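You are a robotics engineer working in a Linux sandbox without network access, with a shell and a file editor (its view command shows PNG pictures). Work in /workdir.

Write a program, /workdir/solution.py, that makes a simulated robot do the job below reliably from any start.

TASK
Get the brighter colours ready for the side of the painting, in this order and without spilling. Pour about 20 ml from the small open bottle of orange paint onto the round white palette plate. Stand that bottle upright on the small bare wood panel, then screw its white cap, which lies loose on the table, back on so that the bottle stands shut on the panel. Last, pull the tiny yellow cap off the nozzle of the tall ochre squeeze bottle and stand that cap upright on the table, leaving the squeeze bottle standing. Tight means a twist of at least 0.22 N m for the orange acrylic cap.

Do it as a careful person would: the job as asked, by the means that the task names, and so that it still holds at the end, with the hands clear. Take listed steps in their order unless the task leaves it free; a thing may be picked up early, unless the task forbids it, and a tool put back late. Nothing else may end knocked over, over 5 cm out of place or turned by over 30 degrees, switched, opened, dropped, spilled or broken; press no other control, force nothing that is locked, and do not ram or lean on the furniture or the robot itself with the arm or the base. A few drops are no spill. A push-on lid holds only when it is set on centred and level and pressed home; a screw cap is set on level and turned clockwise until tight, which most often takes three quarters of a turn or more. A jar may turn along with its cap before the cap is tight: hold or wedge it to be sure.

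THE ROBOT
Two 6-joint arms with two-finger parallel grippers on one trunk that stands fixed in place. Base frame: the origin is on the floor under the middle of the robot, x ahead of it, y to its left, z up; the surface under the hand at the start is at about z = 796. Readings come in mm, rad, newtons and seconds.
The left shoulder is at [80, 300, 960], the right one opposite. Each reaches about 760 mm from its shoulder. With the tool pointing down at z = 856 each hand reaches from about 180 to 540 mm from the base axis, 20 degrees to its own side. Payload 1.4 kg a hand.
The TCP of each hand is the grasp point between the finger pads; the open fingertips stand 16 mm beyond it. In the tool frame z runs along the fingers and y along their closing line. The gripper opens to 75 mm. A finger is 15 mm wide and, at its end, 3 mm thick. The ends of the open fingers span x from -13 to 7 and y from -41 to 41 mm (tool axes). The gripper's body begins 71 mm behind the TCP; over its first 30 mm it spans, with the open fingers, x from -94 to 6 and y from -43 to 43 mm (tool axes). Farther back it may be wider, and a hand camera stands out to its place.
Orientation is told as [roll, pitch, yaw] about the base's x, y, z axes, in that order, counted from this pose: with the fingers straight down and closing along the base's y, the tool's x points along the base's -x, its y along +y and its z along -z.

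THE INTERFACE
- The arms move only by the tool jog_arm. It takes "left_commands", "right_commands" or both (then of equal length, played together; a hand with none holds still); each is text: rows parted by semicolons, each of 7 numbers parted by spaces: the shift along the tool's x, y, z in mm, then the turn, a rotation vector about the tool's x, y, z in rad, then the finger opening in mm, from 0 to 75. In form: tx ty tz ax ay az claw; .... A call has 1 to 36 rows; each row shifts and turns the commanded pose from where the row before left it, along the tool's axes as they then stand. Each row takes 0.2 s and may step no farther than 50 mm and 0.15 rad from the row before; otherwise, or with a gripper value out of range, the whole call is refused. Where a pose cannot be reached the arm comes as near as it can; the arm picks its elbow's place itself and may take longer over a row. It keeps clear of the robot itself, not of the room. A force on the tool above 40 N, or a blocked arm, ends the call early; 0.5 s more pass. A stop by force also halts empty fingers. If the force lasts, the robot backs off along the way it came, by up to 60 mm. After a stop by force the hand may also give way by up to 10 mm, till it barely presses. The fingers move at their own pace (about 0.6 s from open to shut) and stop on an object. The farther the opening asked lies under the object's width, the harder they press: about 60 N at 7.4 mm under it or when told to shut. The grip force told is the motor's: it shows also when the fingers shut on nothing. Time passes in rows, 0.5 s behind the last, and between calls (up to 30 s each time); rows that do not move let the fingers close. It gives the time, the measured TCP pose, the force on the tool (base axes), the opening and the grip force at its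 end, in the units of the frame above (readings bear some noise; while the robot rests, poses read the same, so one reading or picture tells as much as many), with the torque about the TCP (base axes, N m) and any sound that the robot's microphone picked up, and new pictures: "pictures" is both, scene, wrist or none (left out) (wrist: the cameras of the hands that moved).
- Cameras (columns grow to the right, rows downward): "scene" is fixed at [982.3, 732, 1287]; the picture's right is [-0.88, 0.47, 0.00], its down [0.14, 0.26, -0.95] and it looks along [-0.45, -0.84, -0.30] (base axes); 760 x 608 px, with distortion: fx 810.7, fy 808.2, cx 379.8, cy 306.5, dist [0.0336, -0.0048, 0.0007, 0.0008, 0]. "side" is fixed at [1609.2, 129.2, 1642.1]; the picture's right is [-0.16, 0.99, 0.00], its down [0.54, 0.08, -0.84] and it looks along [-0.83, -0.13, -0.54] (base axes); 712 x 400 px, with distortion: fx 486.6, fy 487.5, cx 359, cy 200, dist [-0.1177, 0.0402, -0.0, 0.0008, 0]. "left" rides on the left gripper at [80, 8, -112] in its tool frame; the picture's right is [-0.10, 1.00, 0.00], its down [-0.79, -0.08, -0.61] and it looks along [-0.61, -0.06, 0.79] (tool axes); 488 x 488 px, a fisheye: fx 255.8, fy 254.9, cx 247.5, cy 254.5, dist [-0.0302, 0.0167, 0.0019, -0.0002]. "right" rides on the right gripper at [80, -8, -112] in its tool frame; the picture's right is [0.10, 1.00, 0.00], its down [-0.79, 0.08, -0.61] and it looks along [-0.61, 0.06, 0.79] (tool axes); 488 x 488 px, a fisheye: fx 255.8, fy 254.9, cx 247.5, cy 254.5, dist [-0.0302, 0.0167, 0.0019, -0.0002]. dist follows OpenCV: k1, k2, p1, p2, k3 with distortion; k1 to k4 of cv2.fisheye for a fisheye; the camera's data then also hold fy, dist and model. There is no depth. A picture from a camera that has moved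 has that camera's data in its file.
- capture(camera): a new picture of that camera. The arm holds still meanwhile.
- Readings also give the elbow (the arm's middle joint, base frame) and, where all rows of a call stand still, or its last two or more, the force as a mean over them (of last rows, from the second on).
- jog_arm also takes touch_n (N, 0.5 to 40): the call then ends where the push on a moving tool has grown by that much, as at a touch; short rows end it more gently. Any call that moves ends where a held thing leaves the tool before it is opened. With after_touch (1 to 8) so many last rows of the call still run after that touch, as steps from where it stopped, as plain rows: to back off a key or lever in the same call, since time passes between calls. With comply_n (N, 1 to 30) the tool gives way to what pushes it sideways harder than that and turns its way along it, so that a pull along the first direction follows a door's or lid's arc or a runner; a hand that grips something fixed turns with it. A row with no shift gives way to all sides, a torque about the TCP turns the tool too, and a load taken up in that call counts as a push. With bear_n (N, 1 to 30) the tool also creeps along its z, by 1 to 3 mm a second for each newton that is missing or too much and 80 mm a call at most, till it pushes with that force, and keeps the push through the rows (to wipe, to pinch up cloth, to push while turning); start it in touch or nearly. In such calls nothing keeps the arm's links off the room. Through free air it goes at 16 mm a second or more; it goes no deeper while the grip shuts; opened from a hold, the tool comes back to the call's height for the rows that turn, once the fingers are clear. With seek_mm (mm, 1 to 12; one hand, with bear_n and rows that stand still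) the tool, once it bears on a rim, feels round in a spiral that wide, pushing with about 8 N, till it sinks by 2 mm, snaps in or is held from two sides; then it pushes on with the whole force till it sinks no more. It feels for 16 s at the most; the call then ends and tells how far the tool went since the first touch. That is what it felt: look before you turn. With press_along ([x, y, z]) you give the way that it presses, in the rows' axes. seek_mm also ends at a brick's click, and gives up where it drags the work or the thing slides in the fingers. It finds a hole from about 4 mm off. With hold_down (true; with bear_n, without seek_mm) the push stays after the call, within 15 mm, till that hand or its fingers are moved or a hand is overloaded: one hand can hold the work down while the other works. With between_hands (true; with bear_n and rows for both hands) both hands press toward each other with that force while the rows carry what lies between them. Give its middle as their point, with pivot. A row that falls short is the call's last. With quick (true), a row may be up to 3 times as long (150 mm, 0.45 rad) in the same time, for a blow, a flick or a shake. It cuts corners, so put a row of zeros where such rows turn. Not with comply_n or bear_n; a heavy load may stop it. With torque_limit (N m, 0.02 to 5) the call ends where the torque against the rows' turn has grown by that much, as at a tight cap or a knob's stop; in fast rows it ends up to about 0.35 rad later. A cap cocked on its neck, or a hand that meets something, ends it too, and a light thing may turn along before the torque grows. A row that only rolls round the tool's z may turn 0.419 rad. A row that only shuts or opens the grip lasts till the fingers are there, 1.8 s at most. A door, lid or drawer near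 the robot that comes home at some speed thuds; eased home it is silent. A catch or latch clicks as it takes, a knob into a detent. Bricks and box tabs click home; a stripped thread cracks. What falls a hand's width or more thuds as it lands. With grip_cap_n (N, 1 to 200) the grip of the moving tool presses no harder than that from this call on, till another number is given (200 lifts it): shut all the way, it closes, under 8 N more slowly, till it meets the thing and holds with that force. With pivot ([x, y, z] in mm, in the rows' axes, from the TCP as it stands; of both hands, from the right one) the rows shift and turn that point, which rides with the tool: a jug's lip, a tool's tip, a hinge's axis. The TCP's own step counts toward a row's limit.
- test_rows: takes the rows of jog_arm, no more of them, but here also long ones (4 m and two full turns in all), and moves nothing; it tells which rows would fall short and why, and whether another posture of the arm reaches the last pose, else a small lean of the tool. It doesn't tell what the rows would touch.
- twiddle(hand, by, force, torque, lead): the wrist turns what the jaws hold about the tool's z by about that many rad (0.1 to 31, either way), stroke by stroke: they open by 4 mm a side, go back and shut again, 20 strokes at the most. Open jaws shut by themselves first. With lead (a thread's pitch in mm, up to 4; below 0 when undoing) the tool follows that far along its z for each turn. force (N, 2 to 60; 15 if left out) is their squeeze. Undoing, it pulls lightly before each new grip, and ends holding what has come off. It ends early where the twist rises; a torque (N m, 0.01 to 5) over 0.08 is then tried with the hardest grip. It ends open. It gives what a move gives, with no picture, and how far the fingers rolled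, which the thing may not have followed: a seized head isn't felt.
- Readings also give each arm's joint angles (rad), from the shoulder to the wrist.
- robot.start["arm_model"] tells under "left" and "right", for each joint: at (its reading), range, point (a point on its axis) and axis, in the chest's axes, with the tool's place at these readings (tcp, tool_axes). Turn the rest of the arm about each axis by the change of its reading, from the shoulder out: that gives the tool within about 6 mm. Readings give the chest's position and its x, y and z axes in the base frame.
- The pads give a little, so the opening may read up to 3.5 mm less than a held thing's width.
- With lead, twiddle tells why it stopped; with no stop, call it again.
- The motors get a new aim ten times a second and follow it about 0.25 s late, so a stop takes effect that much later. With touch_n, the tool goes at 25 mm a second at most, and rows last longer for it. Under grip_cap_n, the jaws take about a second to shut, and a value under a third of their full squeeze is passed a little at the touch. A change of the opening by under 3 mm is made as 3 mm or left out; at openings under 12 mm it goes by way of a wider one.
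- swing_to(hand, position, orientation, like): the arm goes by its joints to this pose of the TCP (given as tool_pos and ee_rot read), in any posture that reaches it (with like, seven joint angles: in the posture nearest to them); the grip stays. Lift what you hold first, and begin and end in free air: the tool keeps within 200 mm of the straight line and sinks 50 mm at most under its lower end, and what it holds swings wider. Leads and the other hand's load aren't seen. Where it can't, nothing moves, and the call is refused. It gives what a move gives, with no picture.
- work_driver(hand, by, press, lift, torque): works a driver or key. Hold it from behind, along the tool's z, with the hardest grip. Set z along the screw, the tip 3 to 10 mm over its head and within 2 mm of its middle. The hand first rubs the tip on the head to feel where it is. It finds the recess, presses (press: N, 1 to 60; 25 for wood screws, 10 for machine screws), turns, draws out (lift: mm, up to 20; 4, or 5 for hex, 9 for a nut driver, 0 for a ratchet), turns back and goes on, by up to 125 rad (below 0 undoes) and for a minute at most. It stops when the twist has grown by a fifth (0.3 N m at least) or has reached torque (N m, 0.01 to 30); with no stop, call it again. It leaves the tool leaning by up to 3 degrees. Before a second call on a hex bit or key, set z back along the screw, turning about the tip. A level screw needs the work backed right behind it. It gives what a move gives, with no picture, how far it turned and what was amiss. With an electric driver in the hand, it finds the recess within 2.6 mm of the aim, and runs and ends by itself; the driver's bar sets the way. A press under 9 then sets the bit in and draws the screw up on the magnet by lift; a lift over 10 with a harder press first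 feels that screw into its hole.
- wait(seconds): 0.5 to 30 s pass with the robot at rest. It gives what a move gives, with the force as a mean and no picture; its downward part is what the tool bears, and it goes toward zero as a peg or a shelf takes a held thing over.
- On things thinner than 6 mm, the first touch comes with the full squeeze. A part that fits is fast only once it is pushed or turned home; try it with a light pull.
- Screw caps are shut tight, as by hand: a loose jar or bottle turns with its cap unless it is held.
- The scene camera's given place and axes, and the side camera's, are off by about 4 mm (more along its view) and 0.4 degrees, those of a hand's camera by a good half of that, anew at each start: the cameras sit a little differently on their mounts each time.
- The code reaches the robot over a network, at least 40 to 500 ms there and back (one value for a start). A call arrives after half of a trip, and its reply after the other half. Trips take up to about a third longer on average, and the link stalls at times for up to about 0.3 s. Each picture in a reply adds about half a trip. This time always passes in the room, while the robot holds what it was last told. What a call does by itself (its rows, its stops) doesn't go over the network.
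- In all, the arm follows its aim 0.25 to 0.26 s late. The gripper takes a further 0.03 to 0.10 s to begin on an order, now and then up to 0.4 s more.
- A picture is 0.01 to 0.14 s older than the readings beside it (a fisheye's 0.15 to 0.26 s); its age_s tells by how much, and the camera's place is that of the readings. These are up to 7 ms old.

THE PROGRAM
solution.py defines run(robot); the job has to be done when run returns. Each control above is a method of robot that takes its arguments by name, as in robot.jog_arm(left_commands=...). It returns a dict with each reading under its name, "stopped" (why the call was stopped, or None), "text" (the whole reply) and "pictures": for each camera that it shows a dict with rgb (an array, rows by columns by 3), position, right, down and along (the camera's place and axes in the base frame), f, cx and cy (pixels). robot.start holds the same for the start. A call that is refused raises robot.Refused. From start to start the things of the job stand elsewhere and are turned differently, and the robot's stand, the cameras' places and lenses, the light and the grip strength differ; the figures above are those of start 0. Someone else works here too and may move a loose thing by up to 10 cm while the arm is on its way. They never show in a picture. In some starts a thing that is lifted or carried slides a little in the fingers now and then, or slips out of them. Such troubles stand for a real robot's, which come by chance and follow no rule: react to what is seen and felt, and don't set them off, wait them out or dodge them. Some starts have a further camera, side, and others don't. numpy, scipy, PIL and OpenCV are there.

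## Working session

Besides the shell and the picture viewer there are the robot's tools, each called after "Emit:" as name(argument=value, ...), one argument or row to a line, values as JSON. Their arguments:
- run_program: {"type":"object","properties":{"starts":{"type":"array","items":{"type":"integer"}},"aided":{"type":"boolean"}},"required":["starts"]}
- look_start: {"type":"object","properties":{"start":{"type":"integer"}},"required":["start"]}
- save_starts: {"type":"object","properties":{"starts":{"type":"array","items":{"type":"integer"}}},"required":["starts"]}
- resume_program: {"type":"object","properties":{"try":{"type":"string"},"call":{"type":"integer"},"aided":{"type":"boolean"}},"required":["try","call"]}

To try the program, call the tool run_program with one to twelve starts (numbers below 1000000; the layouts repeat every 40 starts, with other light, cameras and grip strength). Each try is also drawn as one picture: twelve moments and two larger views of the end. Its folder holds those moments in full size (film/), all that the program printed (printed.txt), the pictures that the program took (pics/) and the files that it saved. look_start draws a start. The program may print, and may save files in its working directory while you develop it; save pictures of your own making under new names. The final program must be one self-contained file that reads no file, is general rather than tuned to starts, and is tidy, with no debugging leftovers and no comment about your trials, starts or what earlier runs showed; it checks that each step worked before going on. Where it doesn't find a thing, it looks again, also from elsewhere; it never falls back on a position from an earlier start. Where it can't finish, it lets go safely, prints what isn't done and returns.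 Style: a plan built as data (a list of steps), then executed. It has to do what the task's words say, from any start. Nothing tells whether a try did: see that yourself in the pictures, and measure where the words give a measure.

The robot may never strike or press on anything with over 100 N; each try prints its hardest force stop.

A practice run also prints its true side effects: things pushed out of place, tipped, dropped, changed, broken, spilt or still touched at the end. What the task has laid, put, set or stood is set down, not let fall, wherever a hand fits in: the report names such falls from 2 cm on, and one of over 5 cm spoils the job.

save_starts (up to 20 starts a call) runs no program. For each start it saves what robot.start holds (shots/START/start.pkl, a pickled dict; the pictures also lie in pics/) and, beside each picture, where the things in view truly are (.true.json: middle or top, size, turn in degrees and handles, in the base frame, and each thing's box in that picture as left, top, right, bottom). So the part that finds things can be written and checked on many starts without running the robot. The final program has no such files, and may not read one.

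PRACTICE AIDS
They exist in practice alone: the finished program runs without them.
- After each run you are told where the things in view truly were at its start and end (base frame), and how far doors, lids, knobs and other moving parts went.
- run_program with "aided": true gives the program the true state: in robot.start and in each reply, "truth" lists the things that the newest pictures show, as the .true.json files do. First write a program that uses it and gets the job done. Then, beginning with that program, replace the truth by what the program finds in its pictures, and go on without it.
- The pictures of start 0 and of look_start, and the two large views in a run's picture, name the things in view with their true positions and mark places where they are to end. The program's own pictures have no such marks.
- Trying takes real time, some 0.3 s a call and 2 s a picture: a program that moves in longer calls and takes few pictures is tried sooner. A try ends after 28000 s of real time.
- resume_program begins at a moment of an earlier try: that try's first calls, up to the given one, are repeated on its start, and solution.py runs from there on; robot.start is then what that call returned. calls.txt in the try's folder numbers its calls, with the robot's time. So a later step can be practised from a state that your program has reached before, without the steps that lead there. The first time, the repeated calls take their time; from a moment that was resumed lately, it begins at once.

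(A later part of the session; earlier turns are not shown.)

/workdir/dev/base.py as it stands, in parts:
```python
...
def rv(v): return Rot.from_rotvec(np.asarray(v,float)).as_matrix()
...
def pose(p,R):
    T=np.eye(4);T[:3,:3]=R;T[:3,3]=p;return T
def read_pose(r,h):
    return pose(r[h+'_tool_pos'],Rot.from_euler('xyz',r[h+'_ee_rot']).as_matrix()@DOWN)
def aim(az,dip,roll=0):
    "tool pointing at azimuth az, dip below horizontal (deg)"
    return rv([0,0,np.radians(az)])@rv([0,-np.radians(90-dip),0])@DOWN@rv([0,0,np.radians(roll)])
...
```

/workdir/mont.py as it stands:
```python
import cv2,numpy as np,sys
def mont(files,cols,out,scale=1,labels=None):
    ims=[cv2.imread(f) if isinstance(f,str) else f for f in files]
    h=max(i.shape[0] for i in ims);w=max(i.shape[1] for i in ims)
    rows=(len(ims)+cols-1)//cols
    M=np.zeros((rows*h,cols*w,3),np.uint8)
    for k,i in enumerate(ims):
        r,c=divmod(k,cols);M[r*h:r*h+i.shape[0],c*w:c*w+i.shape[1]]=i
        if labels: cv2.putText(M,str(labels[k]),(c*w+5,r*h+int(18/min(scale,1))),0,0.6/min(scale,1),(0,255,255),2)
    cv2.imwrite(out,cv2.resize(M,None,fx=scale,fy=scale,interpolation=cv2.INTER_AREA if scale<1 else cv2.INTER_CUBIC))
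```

```bash
cd /workdir; ls runs/003_start32 runs/003_start32/pics | head -30; cut -c1-420 runs/003_start32/printed.txt | head -90; cat runs/003_start32/calls.txt | head -5
```

```text
runs/003_start32:
calls.txt
film
film.png
log.pkl
pics
printed.txt
solution.py

runs/003_start32/pics:
000_left.json
000_left.png
000_right.json
000_right.png
000_scene.json
000_scene.png
000_side.json
000_side.png
004_right.json
004_right.png
004_scene.json
004_scene.png
032_right.json
032_right.png
032_scene.json
032_scene.png
033_right.json
033_right.png
033_scene.json
033_scene.png
[{'name': 'orange acrylic bottle', 'centre': [399.0, 28.0, 871.0], 'size': [48.0, 48.0, 133.0], 'yaw': -23.0, 'tilt': 0, 'foot_top_z': [805.0, 938.0]}, {'name': 'palette plate', 'centre': [800.0, -152.0, 816.0], 'size': [244.0, 240.0, 26.0], 'yaw': -90.0, 'tilt': 2, 'foot_top_z': [799.0, 833.0]}, {'name': 'bare wood panel', 'centre': [480.0, -200.0, 804.0], 'size': [127.0, 152.0, 9.0], 'yaw': 5.0, 'tilt': 0, 'foot_to
still right t 1.0 cmd [ 397.9 -301.   884.6] err [ 0.1 -0.2  0. ] [ 0.  -0.  -0.1] F [0.6, -0.6, 0.1] M [-0.01, 0.02, 0.02] gap 75.0 0.1 q [-0.007, 0.466, 0.0, 1.63, 1.04, 1.564, -0.003]
still right t 2.1 cmd [ 397.9 -301.   884.6] err [ 0.1 -0.2  0. ] [ 0.  -0.  -0.1] F [-0.3, -0.4, -0.3] M [-0.02, 0.01, 0.01] gap 75.0 0.1 q [-0.007, 0.466, 0.0, 1.63, 1.04, 1.564, -0.003]
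still right t 3.3 cmd [ 397.9 -301.   884.6] err [ 0.1 -0.2  0. ] [ 0.  -0.  -0.1] F [-0.1, -0.7, -0.3] M [0.0, 0.02, -0.03] gap 75.0 0.0 q [-0.007, 0.466, 0.0, 1.63, 1.04, 1.564, -0.003]
time: 3.3
left_tool_pos: [398.5, 299.7, 886.1]
left_ee_rot: [0.007, -0.009, -0.009]
left_wrist_force: [0.2, -0.8, 0.5]
left_mean force: [0.05, -0.2, -0.04]
left_wrist_torque: [0.01, 0.02, 0.02]
left_finger_gap: 75.0
left_grip_force: 0.1
left_joint angles: [0.005, 0.464, 0.0, 1.625, 1.044, 1.578, -0.003]
left_elbow: [198.0, 298.9, 1195.9]
right_tool_pos: [398.0, -301.2, 884.6]
right_ee_rot: [0.007, -0.005, -0.003]
right_wrist_force: [-0.1, -0.7, -0.3]
right_mean force: [-0.09, 0.05, 0.31]
right_wrist_torque: [0.0, 0.02, -0.03]
right_finger_gap: 75.0
right_grip_force: 0.0
right_joint angles: [-0.007, 0.466, 0.0, 1.63, 1.04, 1.564, -0.003]
right_elbow: [199.0, -300.7, 1196.0]
right joints allow a turn about the tool's z of: [2.094, -2.094]
chest position: [-0.2, -0.1, 960.0]
chest axes: [[1.0, 0.0, 0.0], [0.0, 1.0, 0.0], [0.0, 0.0, 1.0]]
['stopped', 'text', 'time', 'left_tool_pos', 'left_ee_rot', 'left_wrist_force', 'left_mean force', 'left_wrist_torque', 'left_finger_gap', 'left_grip_force', 'left_joint angles', 'left_elbow', 'right_tool_pos', 'right_ee_rot', 'right_wrist_force', 'right_mean force', 'right_wrist_torque', 'right_finger_gap', 'right_grip_force', 'right_joint angles', 'right_elbow', "right joints allow a turn about the tool's z of", 'c
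 right t 5.2 cmd [ 330. -280. 1000.] err [ 0.9 -0.4 -4.8] [ 0.2  0.7 -0.1] F [-1.9, -0.6, -3.0] M [0.06, -0.02, 0.02] gap 75.0 0.1 q [0.061, 0.178, 0.0, 1.574, 1.401, 1.567, 0.063]
time: 5.2
left_tool_pos: [398.5, 299.7, 886.1]
left_ee_rot: [0.007, -0.009, -0.009]
left_wrist_force: [0.7, -0.3, 0.1]
left_wrist_torque: [-0.01, -0.02, -0.04]
left_finger_gap: 75.0
left_grip_force: 0.1
left_joint angles: [0.005, 0.464, 0.0, 1.625, 1.044, 1.578, -0.003]
left_elbow: [198.0, 298.9, 1195.9]
right_tool_pos: [330.9, -280.4, 995.2]
right_ee_rot: [0.003, 0.012, -0.002]
right_wrist_force: [-1.9, -0.6, -3.0]
right_wrist_torque: [0.06, -0.02, 0.02]
right_finger_gap: 75.0
right_grip_force: 0.1
right_joint angles: [0.061, 0.178, 0.0, 1.574, 1.401, 1.567, 0.063]
right_elbow: [126.1, -296.0, 1220.1]
right joints allow a turn about the tool's z of: [2.094, -2.269]
chest position: [-0.2, -0.1, 960.0]
chest axes: [[1.0, 0.0, 0.0], [0.0, 1.0, 0.0], [0.0, 0.0, 1.0]]
[{'name': 'orange acrylic bottle', 'centre': [399.0, 28.0, 871.0], 'size': [48.0, 48.0, 133.0], 'yaw': -23.0, 'tilt': 0, 'foot_top_z': [805.0, 938.0]}, {'name': 'palette plate', 'centre': [800.0, -152.0, 816.0], 'size': [244.0, 240.0, 26.0], 'yaw': -90.0, 'tilt': 2, 'foot_top_z': [799.0, 833.0]}, {'name': 'bare wood panel', 'centre': [480.0, -200.0, 804.0], 'size': [127.0, 152.0, 9.0], 'yaw': 5.0, 'tilt': 0, 'foot_to
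still right t 6.8 cmd [ 330. -280. 1000.] err [ 1.  -0.4 -4.8] [ 0.2  0.7 -0.1] F [0.2, 0.7, -1.0] M [0.03, -0.03, 0.01] gap 75.0 0.1 q [0.061, 0.178, 0.0, 1.574, 1.401, 1.567, 0.063]
still right t 7.9 cmd [ 330. -280. 1000.] err [ 1.  -0.3 -4.7] [ 0.2  0.7 -0.1] F [-0.2, -1.0, -2.0] M [0.09, -0.01, 0.06] gap 75.0 0.0 q [0.061, 0.178, 0.0, 1.574, 1.401, 1.567, 0.063]
[2, 0, 0] right t 9.0 cmd [ 332. -280. 1000.] err [ 0.2  0.4 -3.2] [ 0.2  0.4 -0.1] F [-4.9, -1.4, -4.0] M [0.01, -0.04, 0.01] gap 75.0 0.1 q [0.061, 0.178, 0.0, 1.567, 1.403, 1.567, 0.065]
[2, 0, 0] right t 10.2 cmd [ 334. -280. 1000.] err [ 0.   0.2 -1. ] [ 0.2 -0.  -0.1] F [-2.4, -1.2, -1.5] M [0.09, -0.01, 0.0] gap 75.0 0.2 q [0.061, 0.178, 0.0, 1.555, 1.408, 1.567, 0.063]
[2, 0, 0] right t 11.3 cmd [ 336. -280. 1000.] err [-1.   0.6  0.2] [ 0.3 -0.4 -0.1] F [-4.8, 0.0, -3.2] M [0.06, -0.06, 0.03] gap 75.0 0.1 q [0.061, 0.178, 0.0, 1.55, 1.407, 1.567, 0.063]
[2, 0, 0] right t 12.4 cmd [ 338. -280. 1000.] err [-1.4  0.9  0.5] [ 0.3 -0.4 -0.1] F [-4.9, -1.1, -2.9] M [0.02, -0.08, 0.04] gap 75.0 0.0 q [0.061, 0.183, 0.0, 1.541, 1.408, 1.567, 0.065]
[-2, 0, 0] right t 13.5 cmd [ 336. -280. 1000.] err [0.8 0.8 0.6] [ 0.3 -0.5 -0.1] F [1.7, -0.3, 1.7] M [0.01, 0.0, 0.05] gap 75.0 0.1 q [0.061, 0.183, 0.0, 1.541, 1.408, 1.567, 0.065]
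[-2, 0, 0] right t 14.6 cmd [ 334. -280. 1000.] err [ 1.7  0.2 -0.4] [ 0.2 -0.2 -0.1] F [2.7, 0.3, 1.7] M [-0.01, 0.03, 0.03] gap 75.0 0.0 q [0.061, 0.183, 0.0, 1.546, 1.408, 1.567, 0.063]
[-2, 0, 0] right t 15.8 cmd [ 332. -280. 1000.] err [ 2.2  1.1 -1.7] [ 0.2  0.2 -0.1] F [5.5, -0.1, 3.2] M [0.0, 0.05, 0.03] gap 75.0 0.1 q [0.063, 0.182, 0.0, 1.553, 1.408, 1.567, 0.065]
[-2, 0, 0] right t 17.0 cmd [ 330. -280. 1000.] err [ 1.5  0.5 -1.7] [ 0.2  0.3 -0.2] F [7.0, 0.1, 2.7] M [0.01, 0.04, -0.02] gap 75.0 0.0 q [0.063, 0.173, 0.0, 1.564, 1.408, 1.567, 0.065]
[0, 2, 0] right t 18.1 cmd [ 330. -278. 1000.] err [ 1.1  0.2 -1.9] [ 0.2  0.3 -0.2] F [4.5, -0.7, 1.8] M [0.01, 0.05, 0.02] gap 75.0 0.1 q [0.068, 0.175, 0.0, 1.566, 1.408, 1.567, 0.07]
[0, 2, 0] right t 19.2 cmd [ 330. -276. 1000.] err [ 0.5  0.6 -2. ] [ 0.2  0.5 -0.1] F [2.0, -2.1, 0.4] M [0.04, 0.0, 0.04] gap 75.0 0.1 q [0.075, 0.173, 0.0, 1.567, 1.408, 1.567, 0.079]
[0, 2, 0] right t 20.4 cmd [ 330. -274. 1000.] err [ 0.6  0.5 -2.3] [ 0.2  0.3 -0.1] F [3.4, 0.0, 1.6] M [0.01, 0.03, 0.01] gap 75.0 0.0 q [0.08, 0.173, 0.0, 1.567, 1.407, 1.566, 0.082]
[0, -2, 0] right t 21.5 cmd [ 330. -276. 1000.] err [ 0.8  1.5 -2.3] [ 0.2  0.3 -0.2] F [5.2, 0.1, 1.7] M [0.01, 0.07, 0.02] gap 75.0 0.1 q [0.079, 0.173, 0.0, 1.569, 1.405, 1.567, 0.082]
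[0, -2, 0] right t 22.6 cmd [ 330. -278. 1000.] err [ 0.5  2.6 -2.4] [ 0.2  0.4 -0.2] F [3.7, -0.4, 1.5] M [0.02, -0.02, -0.03] gap 75.0 0.1 q [0.075, 0.173, 0.0, 1.569, 1.407, 1.567, 0.079]
[0, -2, 0] right t 23.7 cmd [ 330. -280. 1000.] err [ 0.6  2.8 -2.3] [ 0.2  0.4 -0.1] F [2.8, 0.8, 1.4] M [0.08, 0.02, -0.03] gap 75.0 0.1 q [0.07, 0.173, 0.0, 1.569, 1.407, 1.567, 0.072]
[0, 0, -2] right t 24.8 cmd [ 330. -280.  998.] err [ 0.6  2.8 -1.6] [ 0.2  0.4 -0.1] F [3.9, 0.9, 2.4] M [0.03, 0.03, -0.05] gap 75.0 0.1 q [0.07, 0.173, 0.0, 1.574, 1.401, 1.567, 0.072]
[0, 0, -2] right t 25.9 cmd [ 330. -280.  996.] err [ 1.1  2.3 -0.5] [ 0.2  0.3 -0.1] F [4.6, 1.6, 1.3] M [0.03, 0.0, -0.03] gap 75.0 0.1 q [0.068, 0.173, 0.0, 1.578, 1.398, 1.567, 0.07]
[0, 0, -2] right t 27.1 cmd [ 330. -280.  994.] err [ 0.4  1.9 -2. ] [ 0.2  0.4 -0.1] F [7.2, 0.1, 3.7] M [0.02, 0.04, 0.02] gap 75.0 0.0 q [0.066, 0.171, 0.0, 1.593, 1.384, 1.567, 0.068]
[0, 0, 2] right t 28.2 cmd [ 330. -280.  996.] err [-0.3  1.6 -3.5] [ 0.2  0.4 -0.1] F [2.5, 1.1, 1.2] M [0.01, 0.03, -0.01] gap 75.0 0.1 q [0.066, 0.168, 0.0, 1.595, 1.386, 1.567, 0.068]
[0, 0, 2] right t 29.4 cmd [ 330. -280.  998.] err [-1.7  1.2 -4.5] [ 0.2  0.7 -0.1] F [-0.8, 1.3, -1.8] M [0.01, -0.03, -0.03] gap 75.0 0.1 q [0.066, 0.168, 0.0, 1.592, 1.395, 1.567, 0.068]
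[0, 0, 2] right t 30.5 cmd [ 330. -280. 1000.] err [-1.3  1.8 -4.4] [ 0.2  0.6 -0.1] F [-0.2, 0.4, -2.8] M [0.05, -0.03, -0.03] gap 75.0 0.1 q [0.068, 0.168, 0.0, 1.583, 1.401, 1.567, 0.068]
[0, 0, 2] right t 31.6 cmd [ 330. -280. 1002.] err [-1.   2.  -3.8] [ 0.2  0.4 -0.1] F [-0.5, 0.3, -1.7] M [0.04, 0.01, -0.03] gap 75.0 0.0 q [0.068, 0.168, 0.0, 1.573, 1.408, 1.567, 0.07]
 right t 33.9 cmd [ 400. -250. 1100.] err [-0.5 -0.2 -0.4] [ 0.1  0.6 -0.1] F [4.0, -1.4, 4.3] M [0.03, 0.12, 0.09] gap 75.0 0.1 q [0.194, -0.192, 0.0, 1.665, 0.902, 1.707, 0.141]
[ 0.193 -0.19   1.665  0.902 -0.136  0.142]
 right t 36.3 cmd [ 450. -150. 1050.] err [-1.2 -3.4  4. ] [-0.1 -0.5 -0.9] F [1.2, 0.0, 3.0] M [-0.03, 0.08, -0.09] gap 75.0 0.1 q [0.3, -0.159, 0.0, 2.005, 0.251, 1.391, -0.11]
[ 0.301 -0.158  2.005  0.249  0.177 -0.108]
 right t 38.4 cmd [ 420. -100.  950.] err [ 1.  -1.   7.1] [ 0.1 -0.3 -0.2] F [0.2, -1.7, 2.9] M [-0.04, 0.07, 0.08] gap 75.0 0.1 q [0.456, -0.098, 0.0, 2.428, -0.325, 1.433, -0.065]
[ 0.455 -0.097  2.427 -0.324  0.138 -0.065]
 right t 41.8 cmd [ 450. -150. 1100.] err [-0.6  0.   0. ] [-0.6 -0.7  0.1] F [-3.8, 0.6, -4.2] M [-0.04, -0.18, -0.02] gap 75.0 0.1 q [0.175, -0.143, 0.0, 1.878, 0.382, 1.276, 0.855]
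[ 0.174 -0.144  1.879  0.381  0.296  0.854]
 right t 46.3 cmd [ 400. -250. 1100.] err [-0.3 -1.  -1.8] [ 0.4  0.5 -0.3] F [0.5, -0.2, 0.0] M [0.09, 0.08, 0.02] gap 75.0 0.1 q [0.347, -0.222, 0.0, 1.752, 0.866, 1.81, -0.785]
[ 0.348 -0.223  1.755  0.863 -0.24  -0.785]
 right t 52.2 cmd [ 350. -250. 1000.] err [ 1.8 -0.6 -1.6] [-0.4  0.6  0.5] F [3.8, 1.0, 1.4] M [-0.02, 0.01, 0.05] gap 75.0 0.0 q [0.023, 0.087, 0.0, 1.66, 1.405, 1.576, 1.583]
[ 0.022  0.087  1.66   1.404 -0.007  1.584]
 right t 54.6 cmd [ 350. -250. 1000.] err [ 1.5 -3.2 -1.1] [  0.6   0.3 154.1] F [4.1, -0.9, 1.4] M [-0.05, 0.06, 0.03] gap 75.0 0.0 q [0.026, 0.01, 0.0, 1.74, 1.401, 1.571, 2.051]
[ 2.70e-02  1.00e-02  1.74e+00  1.40e+00 -1.00e-03  2.05e+00]
{'stopped': None, 'text': 'right hand would fall short: row 1 (row 1: joint 4, 6 at its end (1 is at the shoulder); short by 365.0 mm and 0.0 rad; no clear posture reaches the last pose from here)', 'right hand would fall short': 'row 1 (row 1: joint 4, 6 at its end (1 is at the shoulder); short by 365.0 mm and 0.0 rad; no clear posture reaches the last pose from here)', 'truth': [{'name': 'orange acrylic bottle', 'c
 left t 59.0 cmd [ 450.  150. 1000.] err [3.  2.5 0.6] [0.2 0.7 0.8] F [3.3, -0.4, 0.4] M [0.05, 0.04, 0.04] gap 75.0 0.2 q [0.298, -0.103, 0.0, 2.157, 0.061, 1.388, -0.108]
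[-0.298 -0.102  2.156  0.062 -0.184  0.108]
 left t 61.8 cmd [450.  50. 950.] err [3.3 0.3 4.9] [-0.1 -0.1  0.8] F [-0.8, 0.7, 2.3] M [-0.04, 0.05, 0.06] gap 29.8 0.1 q [0.443, 0.134, 0.0, 2.274, -0.463, 1.183, -0.148]
1 1.0 s jog_arm
2 2.1 s jog_arm
3 3.3 s jog_arm
4 5.2 s jog_arm
5 6.8 s jog_arm
```

View /workdir/runs/003_start32/film.png

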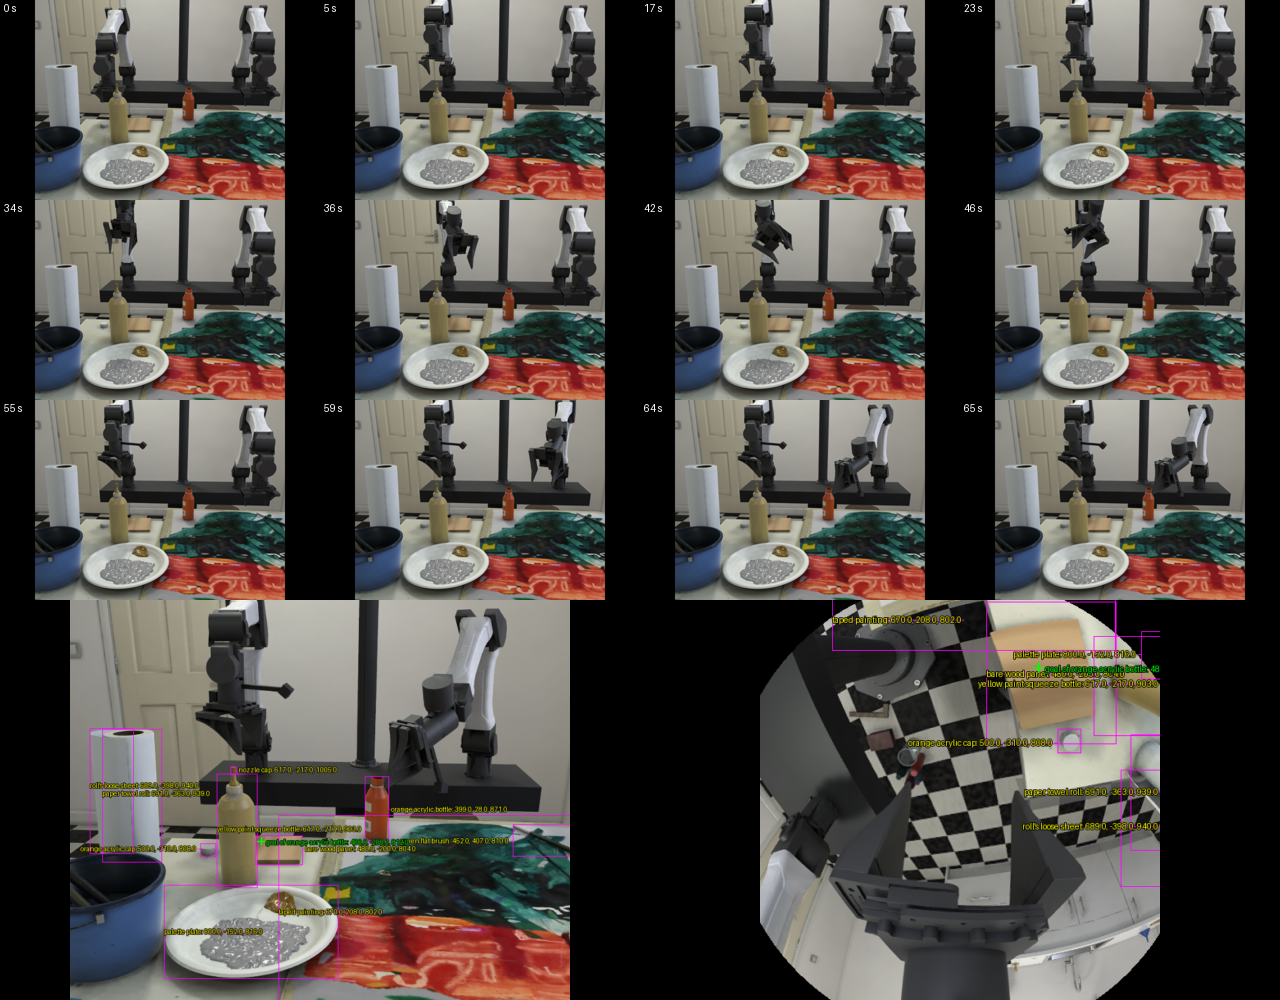

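```bash
cd /workdir; cat > dev/cam.py <<'E'
class Cam:
    def __init__(s,p):
        s.rgb=p.get('rgb');s.R=np.array([p['right'],p['down'],p['along']],float).T
        u,_,vt=np.linalg.svd(s.R);s.R=u@vt
        s.p=np.array(p['position'],float);s.f=np.array([p['f'],p.get('fy',p['f'])]);s.c=np.array([p['cx'],p['cy']]);s.k=np.array(p.get('dist',[0]*5),float);s.fish=p.get('model')=='fisheye'
    def px(s,P):
        return s.pxc((np.asarray(P,float)-s.p)@s.R)
    def pxc(s,Q):
        k=s.k
        if s.fish:
            r=np.hypot(Q[...,0],Q[...,1])+1e-9;t=np.arctan2(r,Q[...,2]);t2=t*t
            m=Q[...,:2]*(t*(1+t2*(k[0]+t2*(k[1]+t2*(k[2]+t2*k[3]))))/r)[...,None]
        else:
            x=Q[...,0]/Q[...,2];y=Q[...,1]/Q[...,2];r=x*x+y*y;g=1+r*(k[0]+r*(k[1]+r*k[4]))
            m=np.stack([x*g+2*k[2]*x*y+k[3]*(r+2*x*x),y*g+k[2]*(r+2*y*y)+2*k[3]*x*y],-1)
        return m*s.f+s.c
    def rayc(s,uv):
        uv=np.asarray(uv,float);m=(uv-s.c)/s.f;k=s.k
        if s.fish:
            d=np.linalg.norm(m,axis=-1)+1e-9;t=d.copy()
            for _ in range(10):
                t2=t*t;t=d/(1+t2*(k[0]+t2*(k[1]+t2*(k[2]+t2*k[3]))))
            return np.concatenate([m*(np.sin(t)/d)[...,None],np.cos(t)[...,None]],-1)
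        Q=np.concatenate([m,np.ones(m.shape[:-1]+(1,))],-1)
        for _ in range(8): Q[...,:2]+=(uv-s.pxc(Q))/s.f
        return Q/np.linalg.norm(Q,axis=-1,keepdims=True)
    def ray(s,uv): return s.rayc(uv)@s.R.T
    def hit(s,uv,z):
        d=s.ray(uv);return s.p+d*((z-s.p[2])/d[...,2])[...,None]
E
cat > lib.py <<'E'
exec(open('/workdir/dev/base.py').read());exec(open('/workdir/dev/cam.py').read())
from mont import mont
np.set_printoptions(suppress=True,precision=2,linewidth=160)
def bgr(a): return np.ascontiguousarray(a[...,::-1])
E
python3 - <<'E'
from lib import *
L=pickle.load(open('runs/003_start32/log.pkl','rb'))
ims=[]
for tag,r in L:
    for h in ['right','left']:
        if h in r['pictures']:
            c=Cam(r['pictures'][h]);im=bgr(c.rgb)
            for t in r['truth']:
                if 'size' in t and 'paint' not in t['name'][-8:]:
                    for z in t['foot_top_z']:
                        u=c.px([*t['centre'][:2],z]);cv2.circle(im,tuple(int(v) for v in u),2,(255,0,255),-1)
            ims.append(im)
print(L[2][1]['truth'][:2])
mont(ims,4,'v/a.png')
E
```

```text
[{'name': 'orange acrylic bottle', 'centre': [399.0, 28.0, 871.0], 'size': [48.0, 48.0, 133.0], 'yaw': -23.0, 'tilt': 0, 'foot_top_z': [805.0, 938.0]}, {'name': 'palette plate', 'centre': [800.0, -152.0, 816.0], 'size': [244.0, 240.0, 26.0], 'yaw': -90.0, 'tilt': 2, 'foot_top_z': [799.0, 833.0]}]
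```

View /workdir/v/a.png

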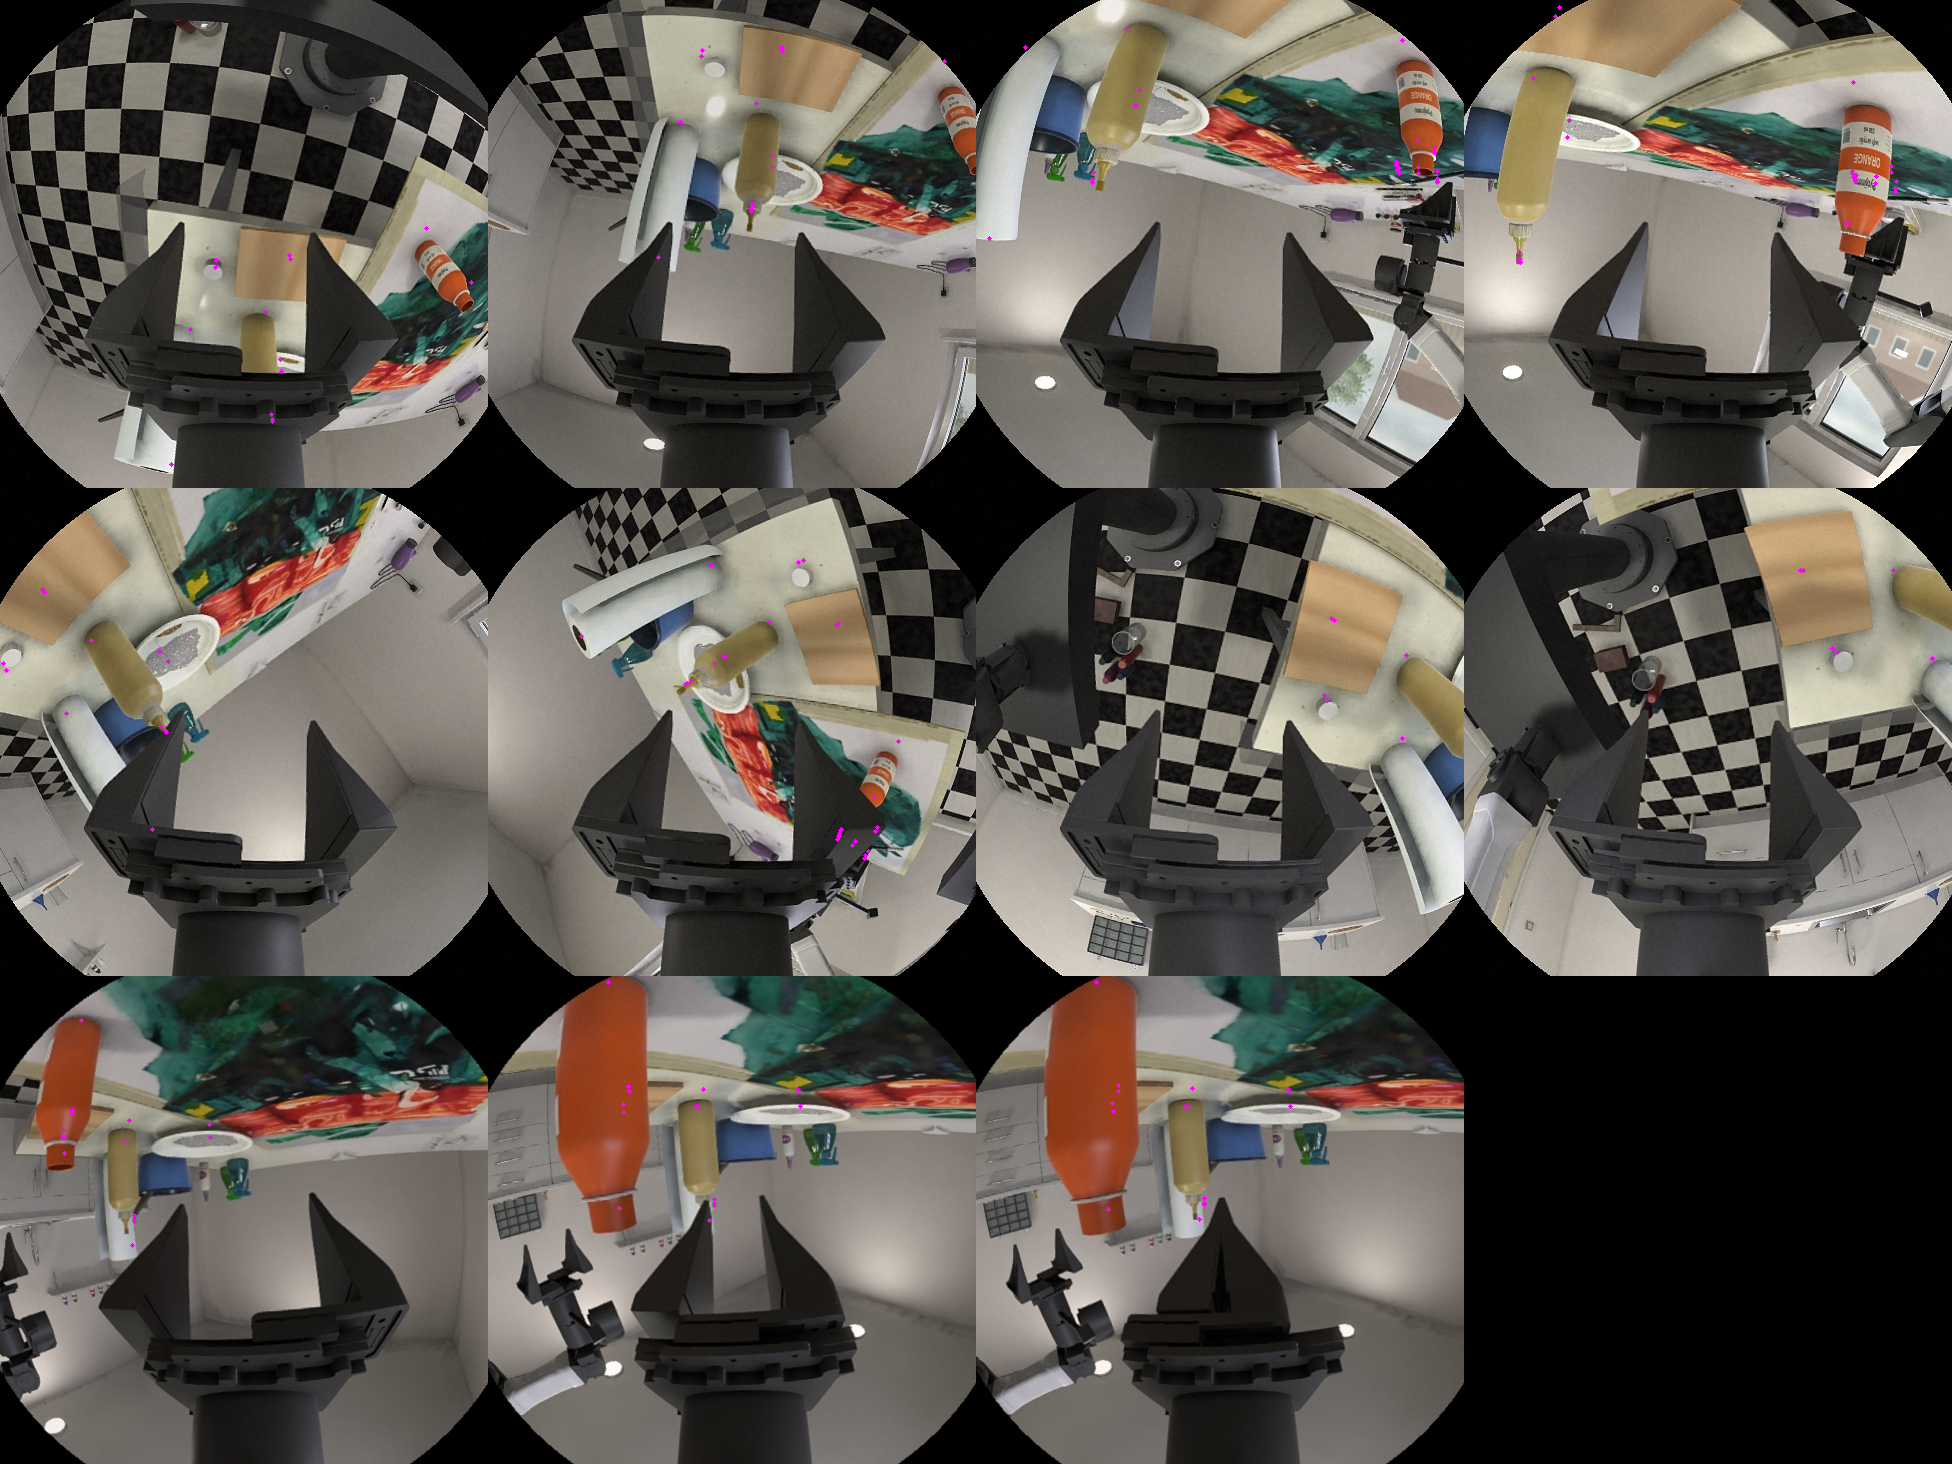

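```bash
cd /workdir; cat > dev/kin.py <<'E'
HAND=np.array([(0,0,6,9),(-8,0,-18,14),(-22,0,-44,24),
  (-20,25,-80,30),(-20,-25,-80,30),(-68,25,-80,30),(-68,-25,-80,30),
  (-44,0,-118,36),(-44,0,-160,38),(15,0,-130,12),(45,0,-126,12),(86,0,-118,22)],float)
def iks(P,R,h):
    s=1 if h=='left' else -1
    W=P+R@np.array([-44,0,-166.3])-[60,300*s,960]
    az=np.arctan2(W[:,1],W[:,0]);u=np.stack([np.cos(az),np.sin(az),0*az],1);v=np.stack([-u[:,1],u[:,0],0*az],1);Z=np.array([0,0,1.])
    z=R[:,:,2];side=np.arcsin(np.clip((z*v).sum(1),-1,1));pit=np.arctan2((z*u).sum(1),z[:,2])%(2*np.pi)
    r=np.hypot(W[:,0],W[:,1])-20-74*np.sin(pit);hh=W[:,2]-74*np.cos(pit)
    c=(r*r+hh*hh-264**2-252.2**2)/(2*264*252.2)
    e=np.arccos(np.clip(c,-1,1));q2=np.arctan2(r,hh)-np.arctan2(252.2*np.sin(e),264+252.2*np.cos(e));q3=e+0.2402
    d=lambda a:np.sin(a)[:,None]*u+np.cos(a)[:,None]*Z
    x5=d(pit+np.pi/2);y5=np.cross(z,x5)
    roll=np.arctan2((R[:,:,0]*y5).sum(1),(R[:,:,0]*x5).sum(1))
    q=np.stack([az,q2,q3,pit-q2-q3,side,roll],1)
    lo=np.array([-2.5,-1.536,0.45,-1.536,-1.536,-2.059]);hi=np.array([2.5,2.059,3.054,1.536,1.536,2.059])
    margin=np.minimum(q-lo,hi-q).min(1)-np.maximum(c-1,0)
    S=np.array([60,300*s,960])+20*u;E=S+264*d(q2);J=E+252.2*d(q2+e);Wp=J+74*d(pit);K=E+60*d(q2+q3-np.pi/2)+50*d(q2+q3)
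    pts=[(S+(E-S)*f,36) for f in (.4,.6,.8)]+[(E,48),(K,45)]+[(K+(J-K)*f,34) for f in (.25,.5,.75)]+[(J,42),(Wp-45*x5,42),((J+Wp)/2-40*x5,36)]
    return q,margin,np.stack([p for p,_ in pts],1),np.array([r for _,r in pts],float)
def hand_spheres(gap):
    f=np.array([(0,3,8,9),(-6,5,-12,13),(-16,8,-34,20),(-28,10,-56,27)],float)
    a=f.copy();a[:,1]+=gap/2;b=a*[1,-1,1,1]
    return np.vstack([a,b,HAND[3:]])
def spheres(P,R,h,gap,extra=None):
    q,m,A,ra=iks(P,R,h);H=hand_spheres(gap)
    if extra is not None:H=np.vstack([H,extra])
    return q,m,np.concatenate([A,P[:,None]+H[:,:3]@R.transpose(0,2,1)],1),np.r_[ra,H[:,3]]
E
echo "exec(open('/workdir/dev/kin.py').read())" >> lib.py
python3 - <<'E'
from lib import *
ims=[]
for s,k in [(24,None),(29,None),(32,7),(32,10)]:
    r=pickle.load(open(f'shots/{s}/start.pkl','rb')) if k is None else pickle.load(open('runs/003_start32/log.pkl','rb'))[k][1]
    c=Cam(r['pictures']['scene']);im=cv2.resize(cv2.convertScaleAbs(bgr(c.rgb),alpha=1.7),None,fx=1.25,fy=1.25)
    for h in ['left','right']:
        T=read_pose(r,h);q,m,S,rad=spheres(T[None,:3,3],T[None,:3,:3],h,r[h+'_finger_gap'])
        for p,ra in zip(S[0],rad):
            cv2.circle(im,tuple(int(v*1.25) for v in c.px(p)),int(1.25*ra*c.f[0]/((p-c.p)@c.R[:,2])),(0,255,0),1)
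    print(q,r['right_joint angles'])
    ims.append(im[:560])
mont(ims,2,'v/a.png')
E
```

```text
[[0.21 0.46 1.64 1.04 0.01 0.21]] [0.206, 0.463, 0.0, 1.635, 1.04, 1.564, 0.206]
[[ 0.    0.47  1.63  1.05  0.   -0.  ]] [0.003, 0.468, 0.0, 1.628, 1.045, 1.569, -0.005]
[[ 0.03  0.01  1.74  1.4  -0.    2.05]] [0.026, 0.01, 0.0, 1.74, 1.401, 1.571, 2.051]
[[ 0.03  0.01  1.74  1.4  -0.    2.05]] [0.028, 0.009, 0.0, 1.742, 1.401, 1.571, 2.051]
```

View /workdir/v/a.png

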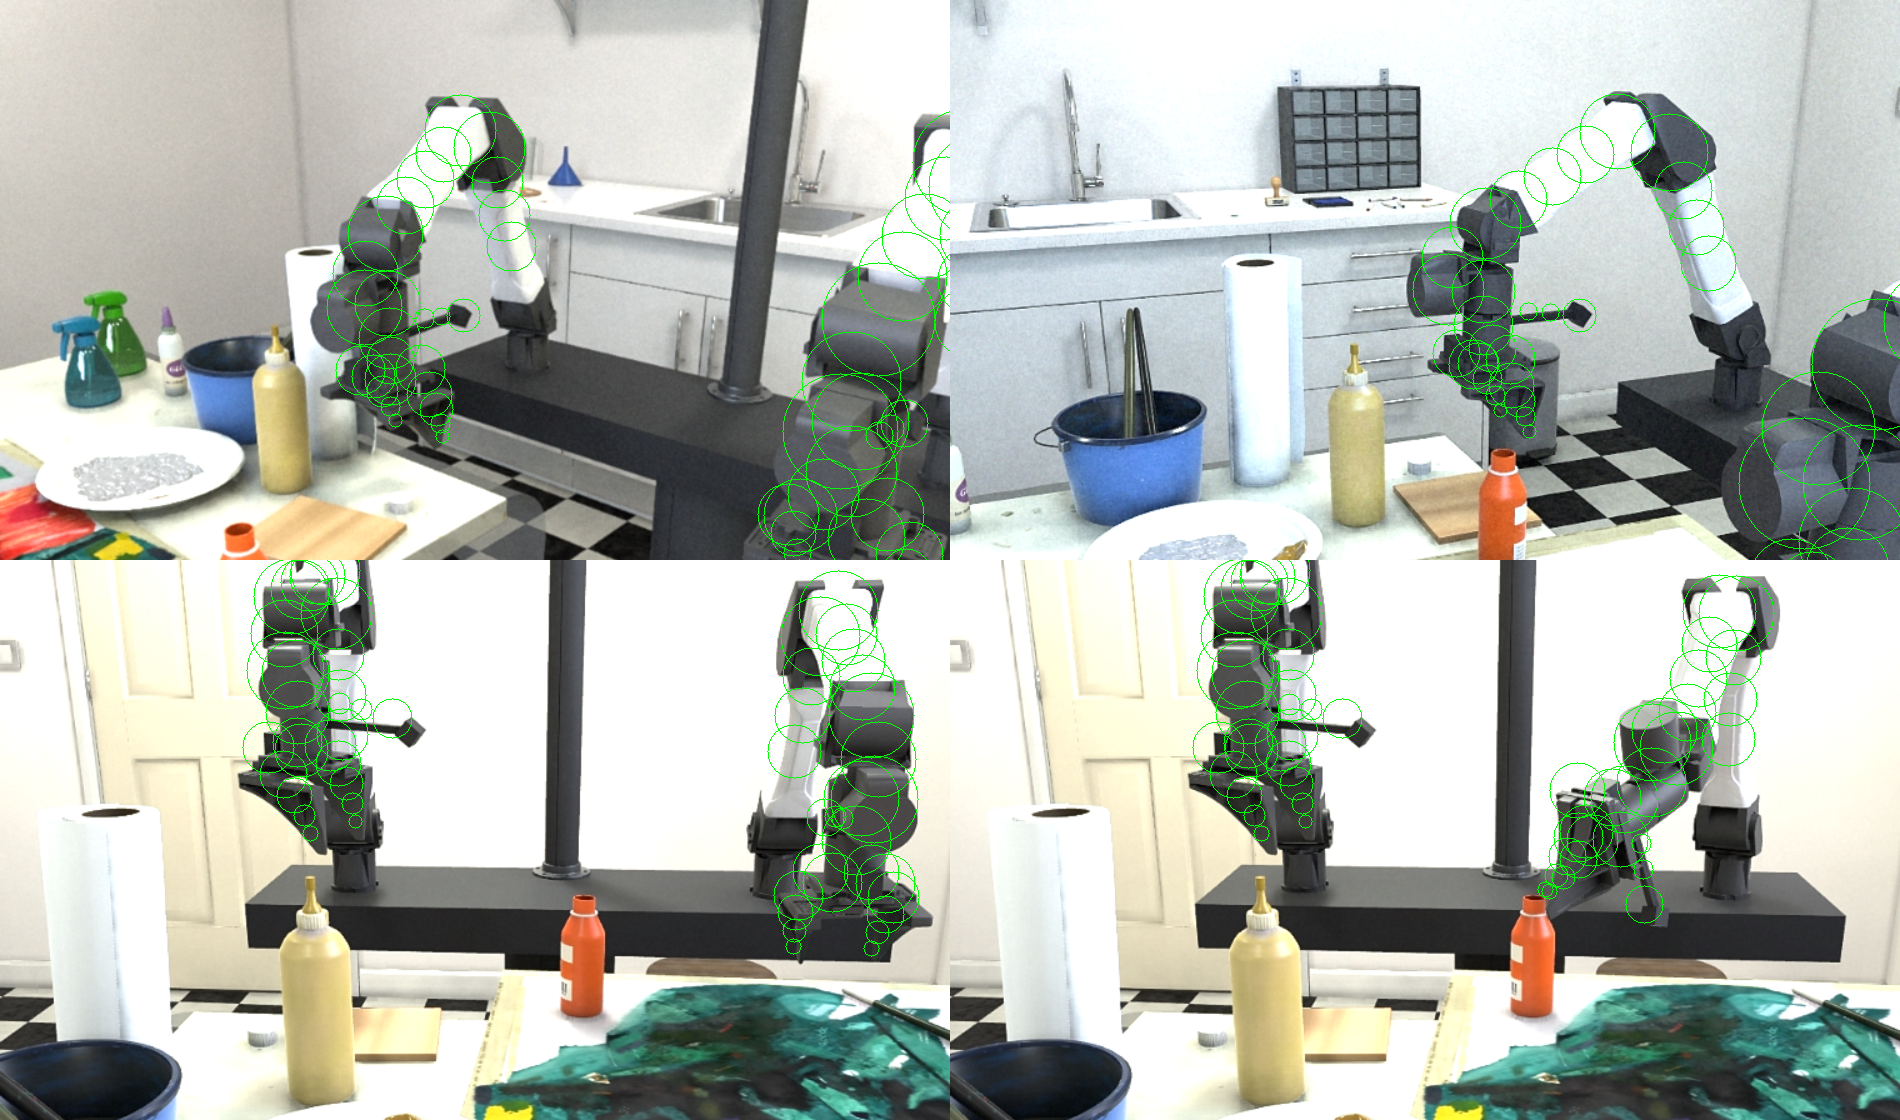

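```bash
cd /workdir; sed -i 's/(-16,8,-34,20),(-28,10,-56,27)\]/(-18,9,-34,21),(-30,14,-56,28),(-70,10,-70,22)]/' dev/kin.py
cat > dev/plan0.py <<'E'
def obstacles(t):
    o=[]
    c=t['yellow paint squeeze bottle']['centre'];o+=[(c[0],c[1],32,975),(c[0],c[1],8,1012)]
    c=t['paper towel roll']['centre'];o+=[(c[0]-3,c[1]-12,62,1080)]
    c=t['palette plate']['centre'];o+=[(c[0],c[1],122,831)]
    return np.array(o,float)
def clear(S,rad,o):
    d=np.hypot(S[...,None,0]-o[:,0],S[...,None,1]-o[:,1])-o[:,2];h=S[...,None,2]-o[:,3]
    g=np.where((d>0)&(h>0),np.hypot(d,h),np.maximum(d,h)).min(-1)
    return (np.minimum(g,S[...,2]-805)-rad).min(-1)
def pour_poses(lip,az,dip,psi,tilts,grip_h=62):
    R0=aim(az,dip);u=np.array([np.cos(np.radians(psi)),np.sin(np.radians(psi)),0]);ax=np.cross([0,0,1],u)
    l=R0.T@(u*12+[0,0,133-grip_h]);out=[]
    for t in tilts:
        R=rv(ax*np.radians(t))@R0
        out.append(pose(lip+[0,0,max(0,125*np.cos(np.radians(t))-10)]-R@l,R))
    return np.array(out)
def best_pour(t,dip=25,zl=870,off=(-10,0)):
    o=obstacles(t);c=t['palette plate']['centre'];best=(-1e9,)
    ex=np.array([[*(aim(0,dip).T@[0,0,h]),24] for h in (-40,-10,20)])
    for az in range(-70,60,10):
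        for rel in range(-100,101,10):
            T=pour_poses(np.array([c[0]+off[0],c[1]+off[1],zl]),az,dip,az+rel,[0,30,60,75,90,105])
            q,m,S,rad=spheres(T[:,:3,3],T[:,:3,:3],'right',48,ex)
            sc=min(clear(S,rad,o).min(),m.min()*200)
            if sc>best[0]:best=(sc,az,az+rel,m.min())
    return best
E
echo "exec(open('/workdir/dev/plan0.py').read())" >> lib.py
cat >> lib.py <<'E'
import glob
def T0(s):
    T={}
    for f in glob.glob(f'/workdir/shots/{s}/pics/*.true.json'):
        for t in json.load(open(f))['things']: T[t['name']]=t
    return T
E
python3 - <<'E'
from lib import *
for s in [0,1,5,6,9,12,17,24,25,32,33,37]:
    print(s,[np.round(best_pour(T0(s),d,z),2) for d,z in [(25,870),(35,870),(25,890)]])
E
```

```text
0 [array([  0.64, -10.  , -70.  ,   0.01]), array([-47.8 ,  10.  , 100.  ,  -0.24]), array([ -8.53,   0.  , -70.  ,   0.25])]
1 [array([-10.14, -10.  , -90.  ,   0.19]), array([-47.8 ,  10.  , 100.  ,  -0.24]), array([   5. ,  -10. , -100. ,    0.1])]
5 [array([-56.91,  10.  , -80.  ,  -0.28]), array([-111.76,    0.  ,   90.  ,   -0.56]), array([-63.25,  10.  , -80.  ,  -0.32])]
6 [array([   0.31,  -30.  , -100.  ,    0.11]), array([-9.45,  0.  , 80.  , -0.01]), array([  12.19,  -20.  , -100.  ,    0.19])]
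9 [array([-70.13,  10.  , 100.  ,  -0.35]), array([-125.69,   10.  ,  100.  ,   -0.63]), array([-76.46,  10.  , 100.  ,  -0.38])]
12 [array([-70.13,  10.  , 100.  ,  -0.35]), array([-125.69,   10.  ,  100.  ,   -0.63]), array([-76.46,  10.  , 100.  ,  -0.38])]
17 [array([-70.13,  10.  , 100.  ,  -0.35]), array([-125.69,   10.  ,  100.  ,   -0.63]), array([-76.46,  10.  , 100.  ,  -0.38])]
24 [array([  -3.47,  -70.  , -100.  ,    0.5 ]), array([ -20.5 ,  -70.  , -110.  ,    0.45]), array([  -0.9 ,  -70.  , -100.  ,    0.45])]
25 [array([-12.02, -10.  , -70.  ,   0.01]), array([-47.8 ,  20.  , -70.  ,  -0.24]), array([ -5.53, -10.  , -80.  ,   0.15])]
32 [array([-70.13,  10.  , 100.  ,  -0.35]), array([-125.69,   10.  ,  100.  ,   -0.63]), array([-76.46,  10.  , 100.  ,  -0.38])]
33 [array([-4.94, 30.  , 90.  ,  0.25]), array([-15.84,  20.  , 100.  ,  -0.08]), array([ 5.81, 30.  , 90.  ,  0.15])]
37 [array([-56.91,  10.  , -80.  ,  -0.28]), array([-111.76,    0.  ,   90.  ,   -0.56]), array([-63.25,  10.  , -80.  ,  -0.32])]
```

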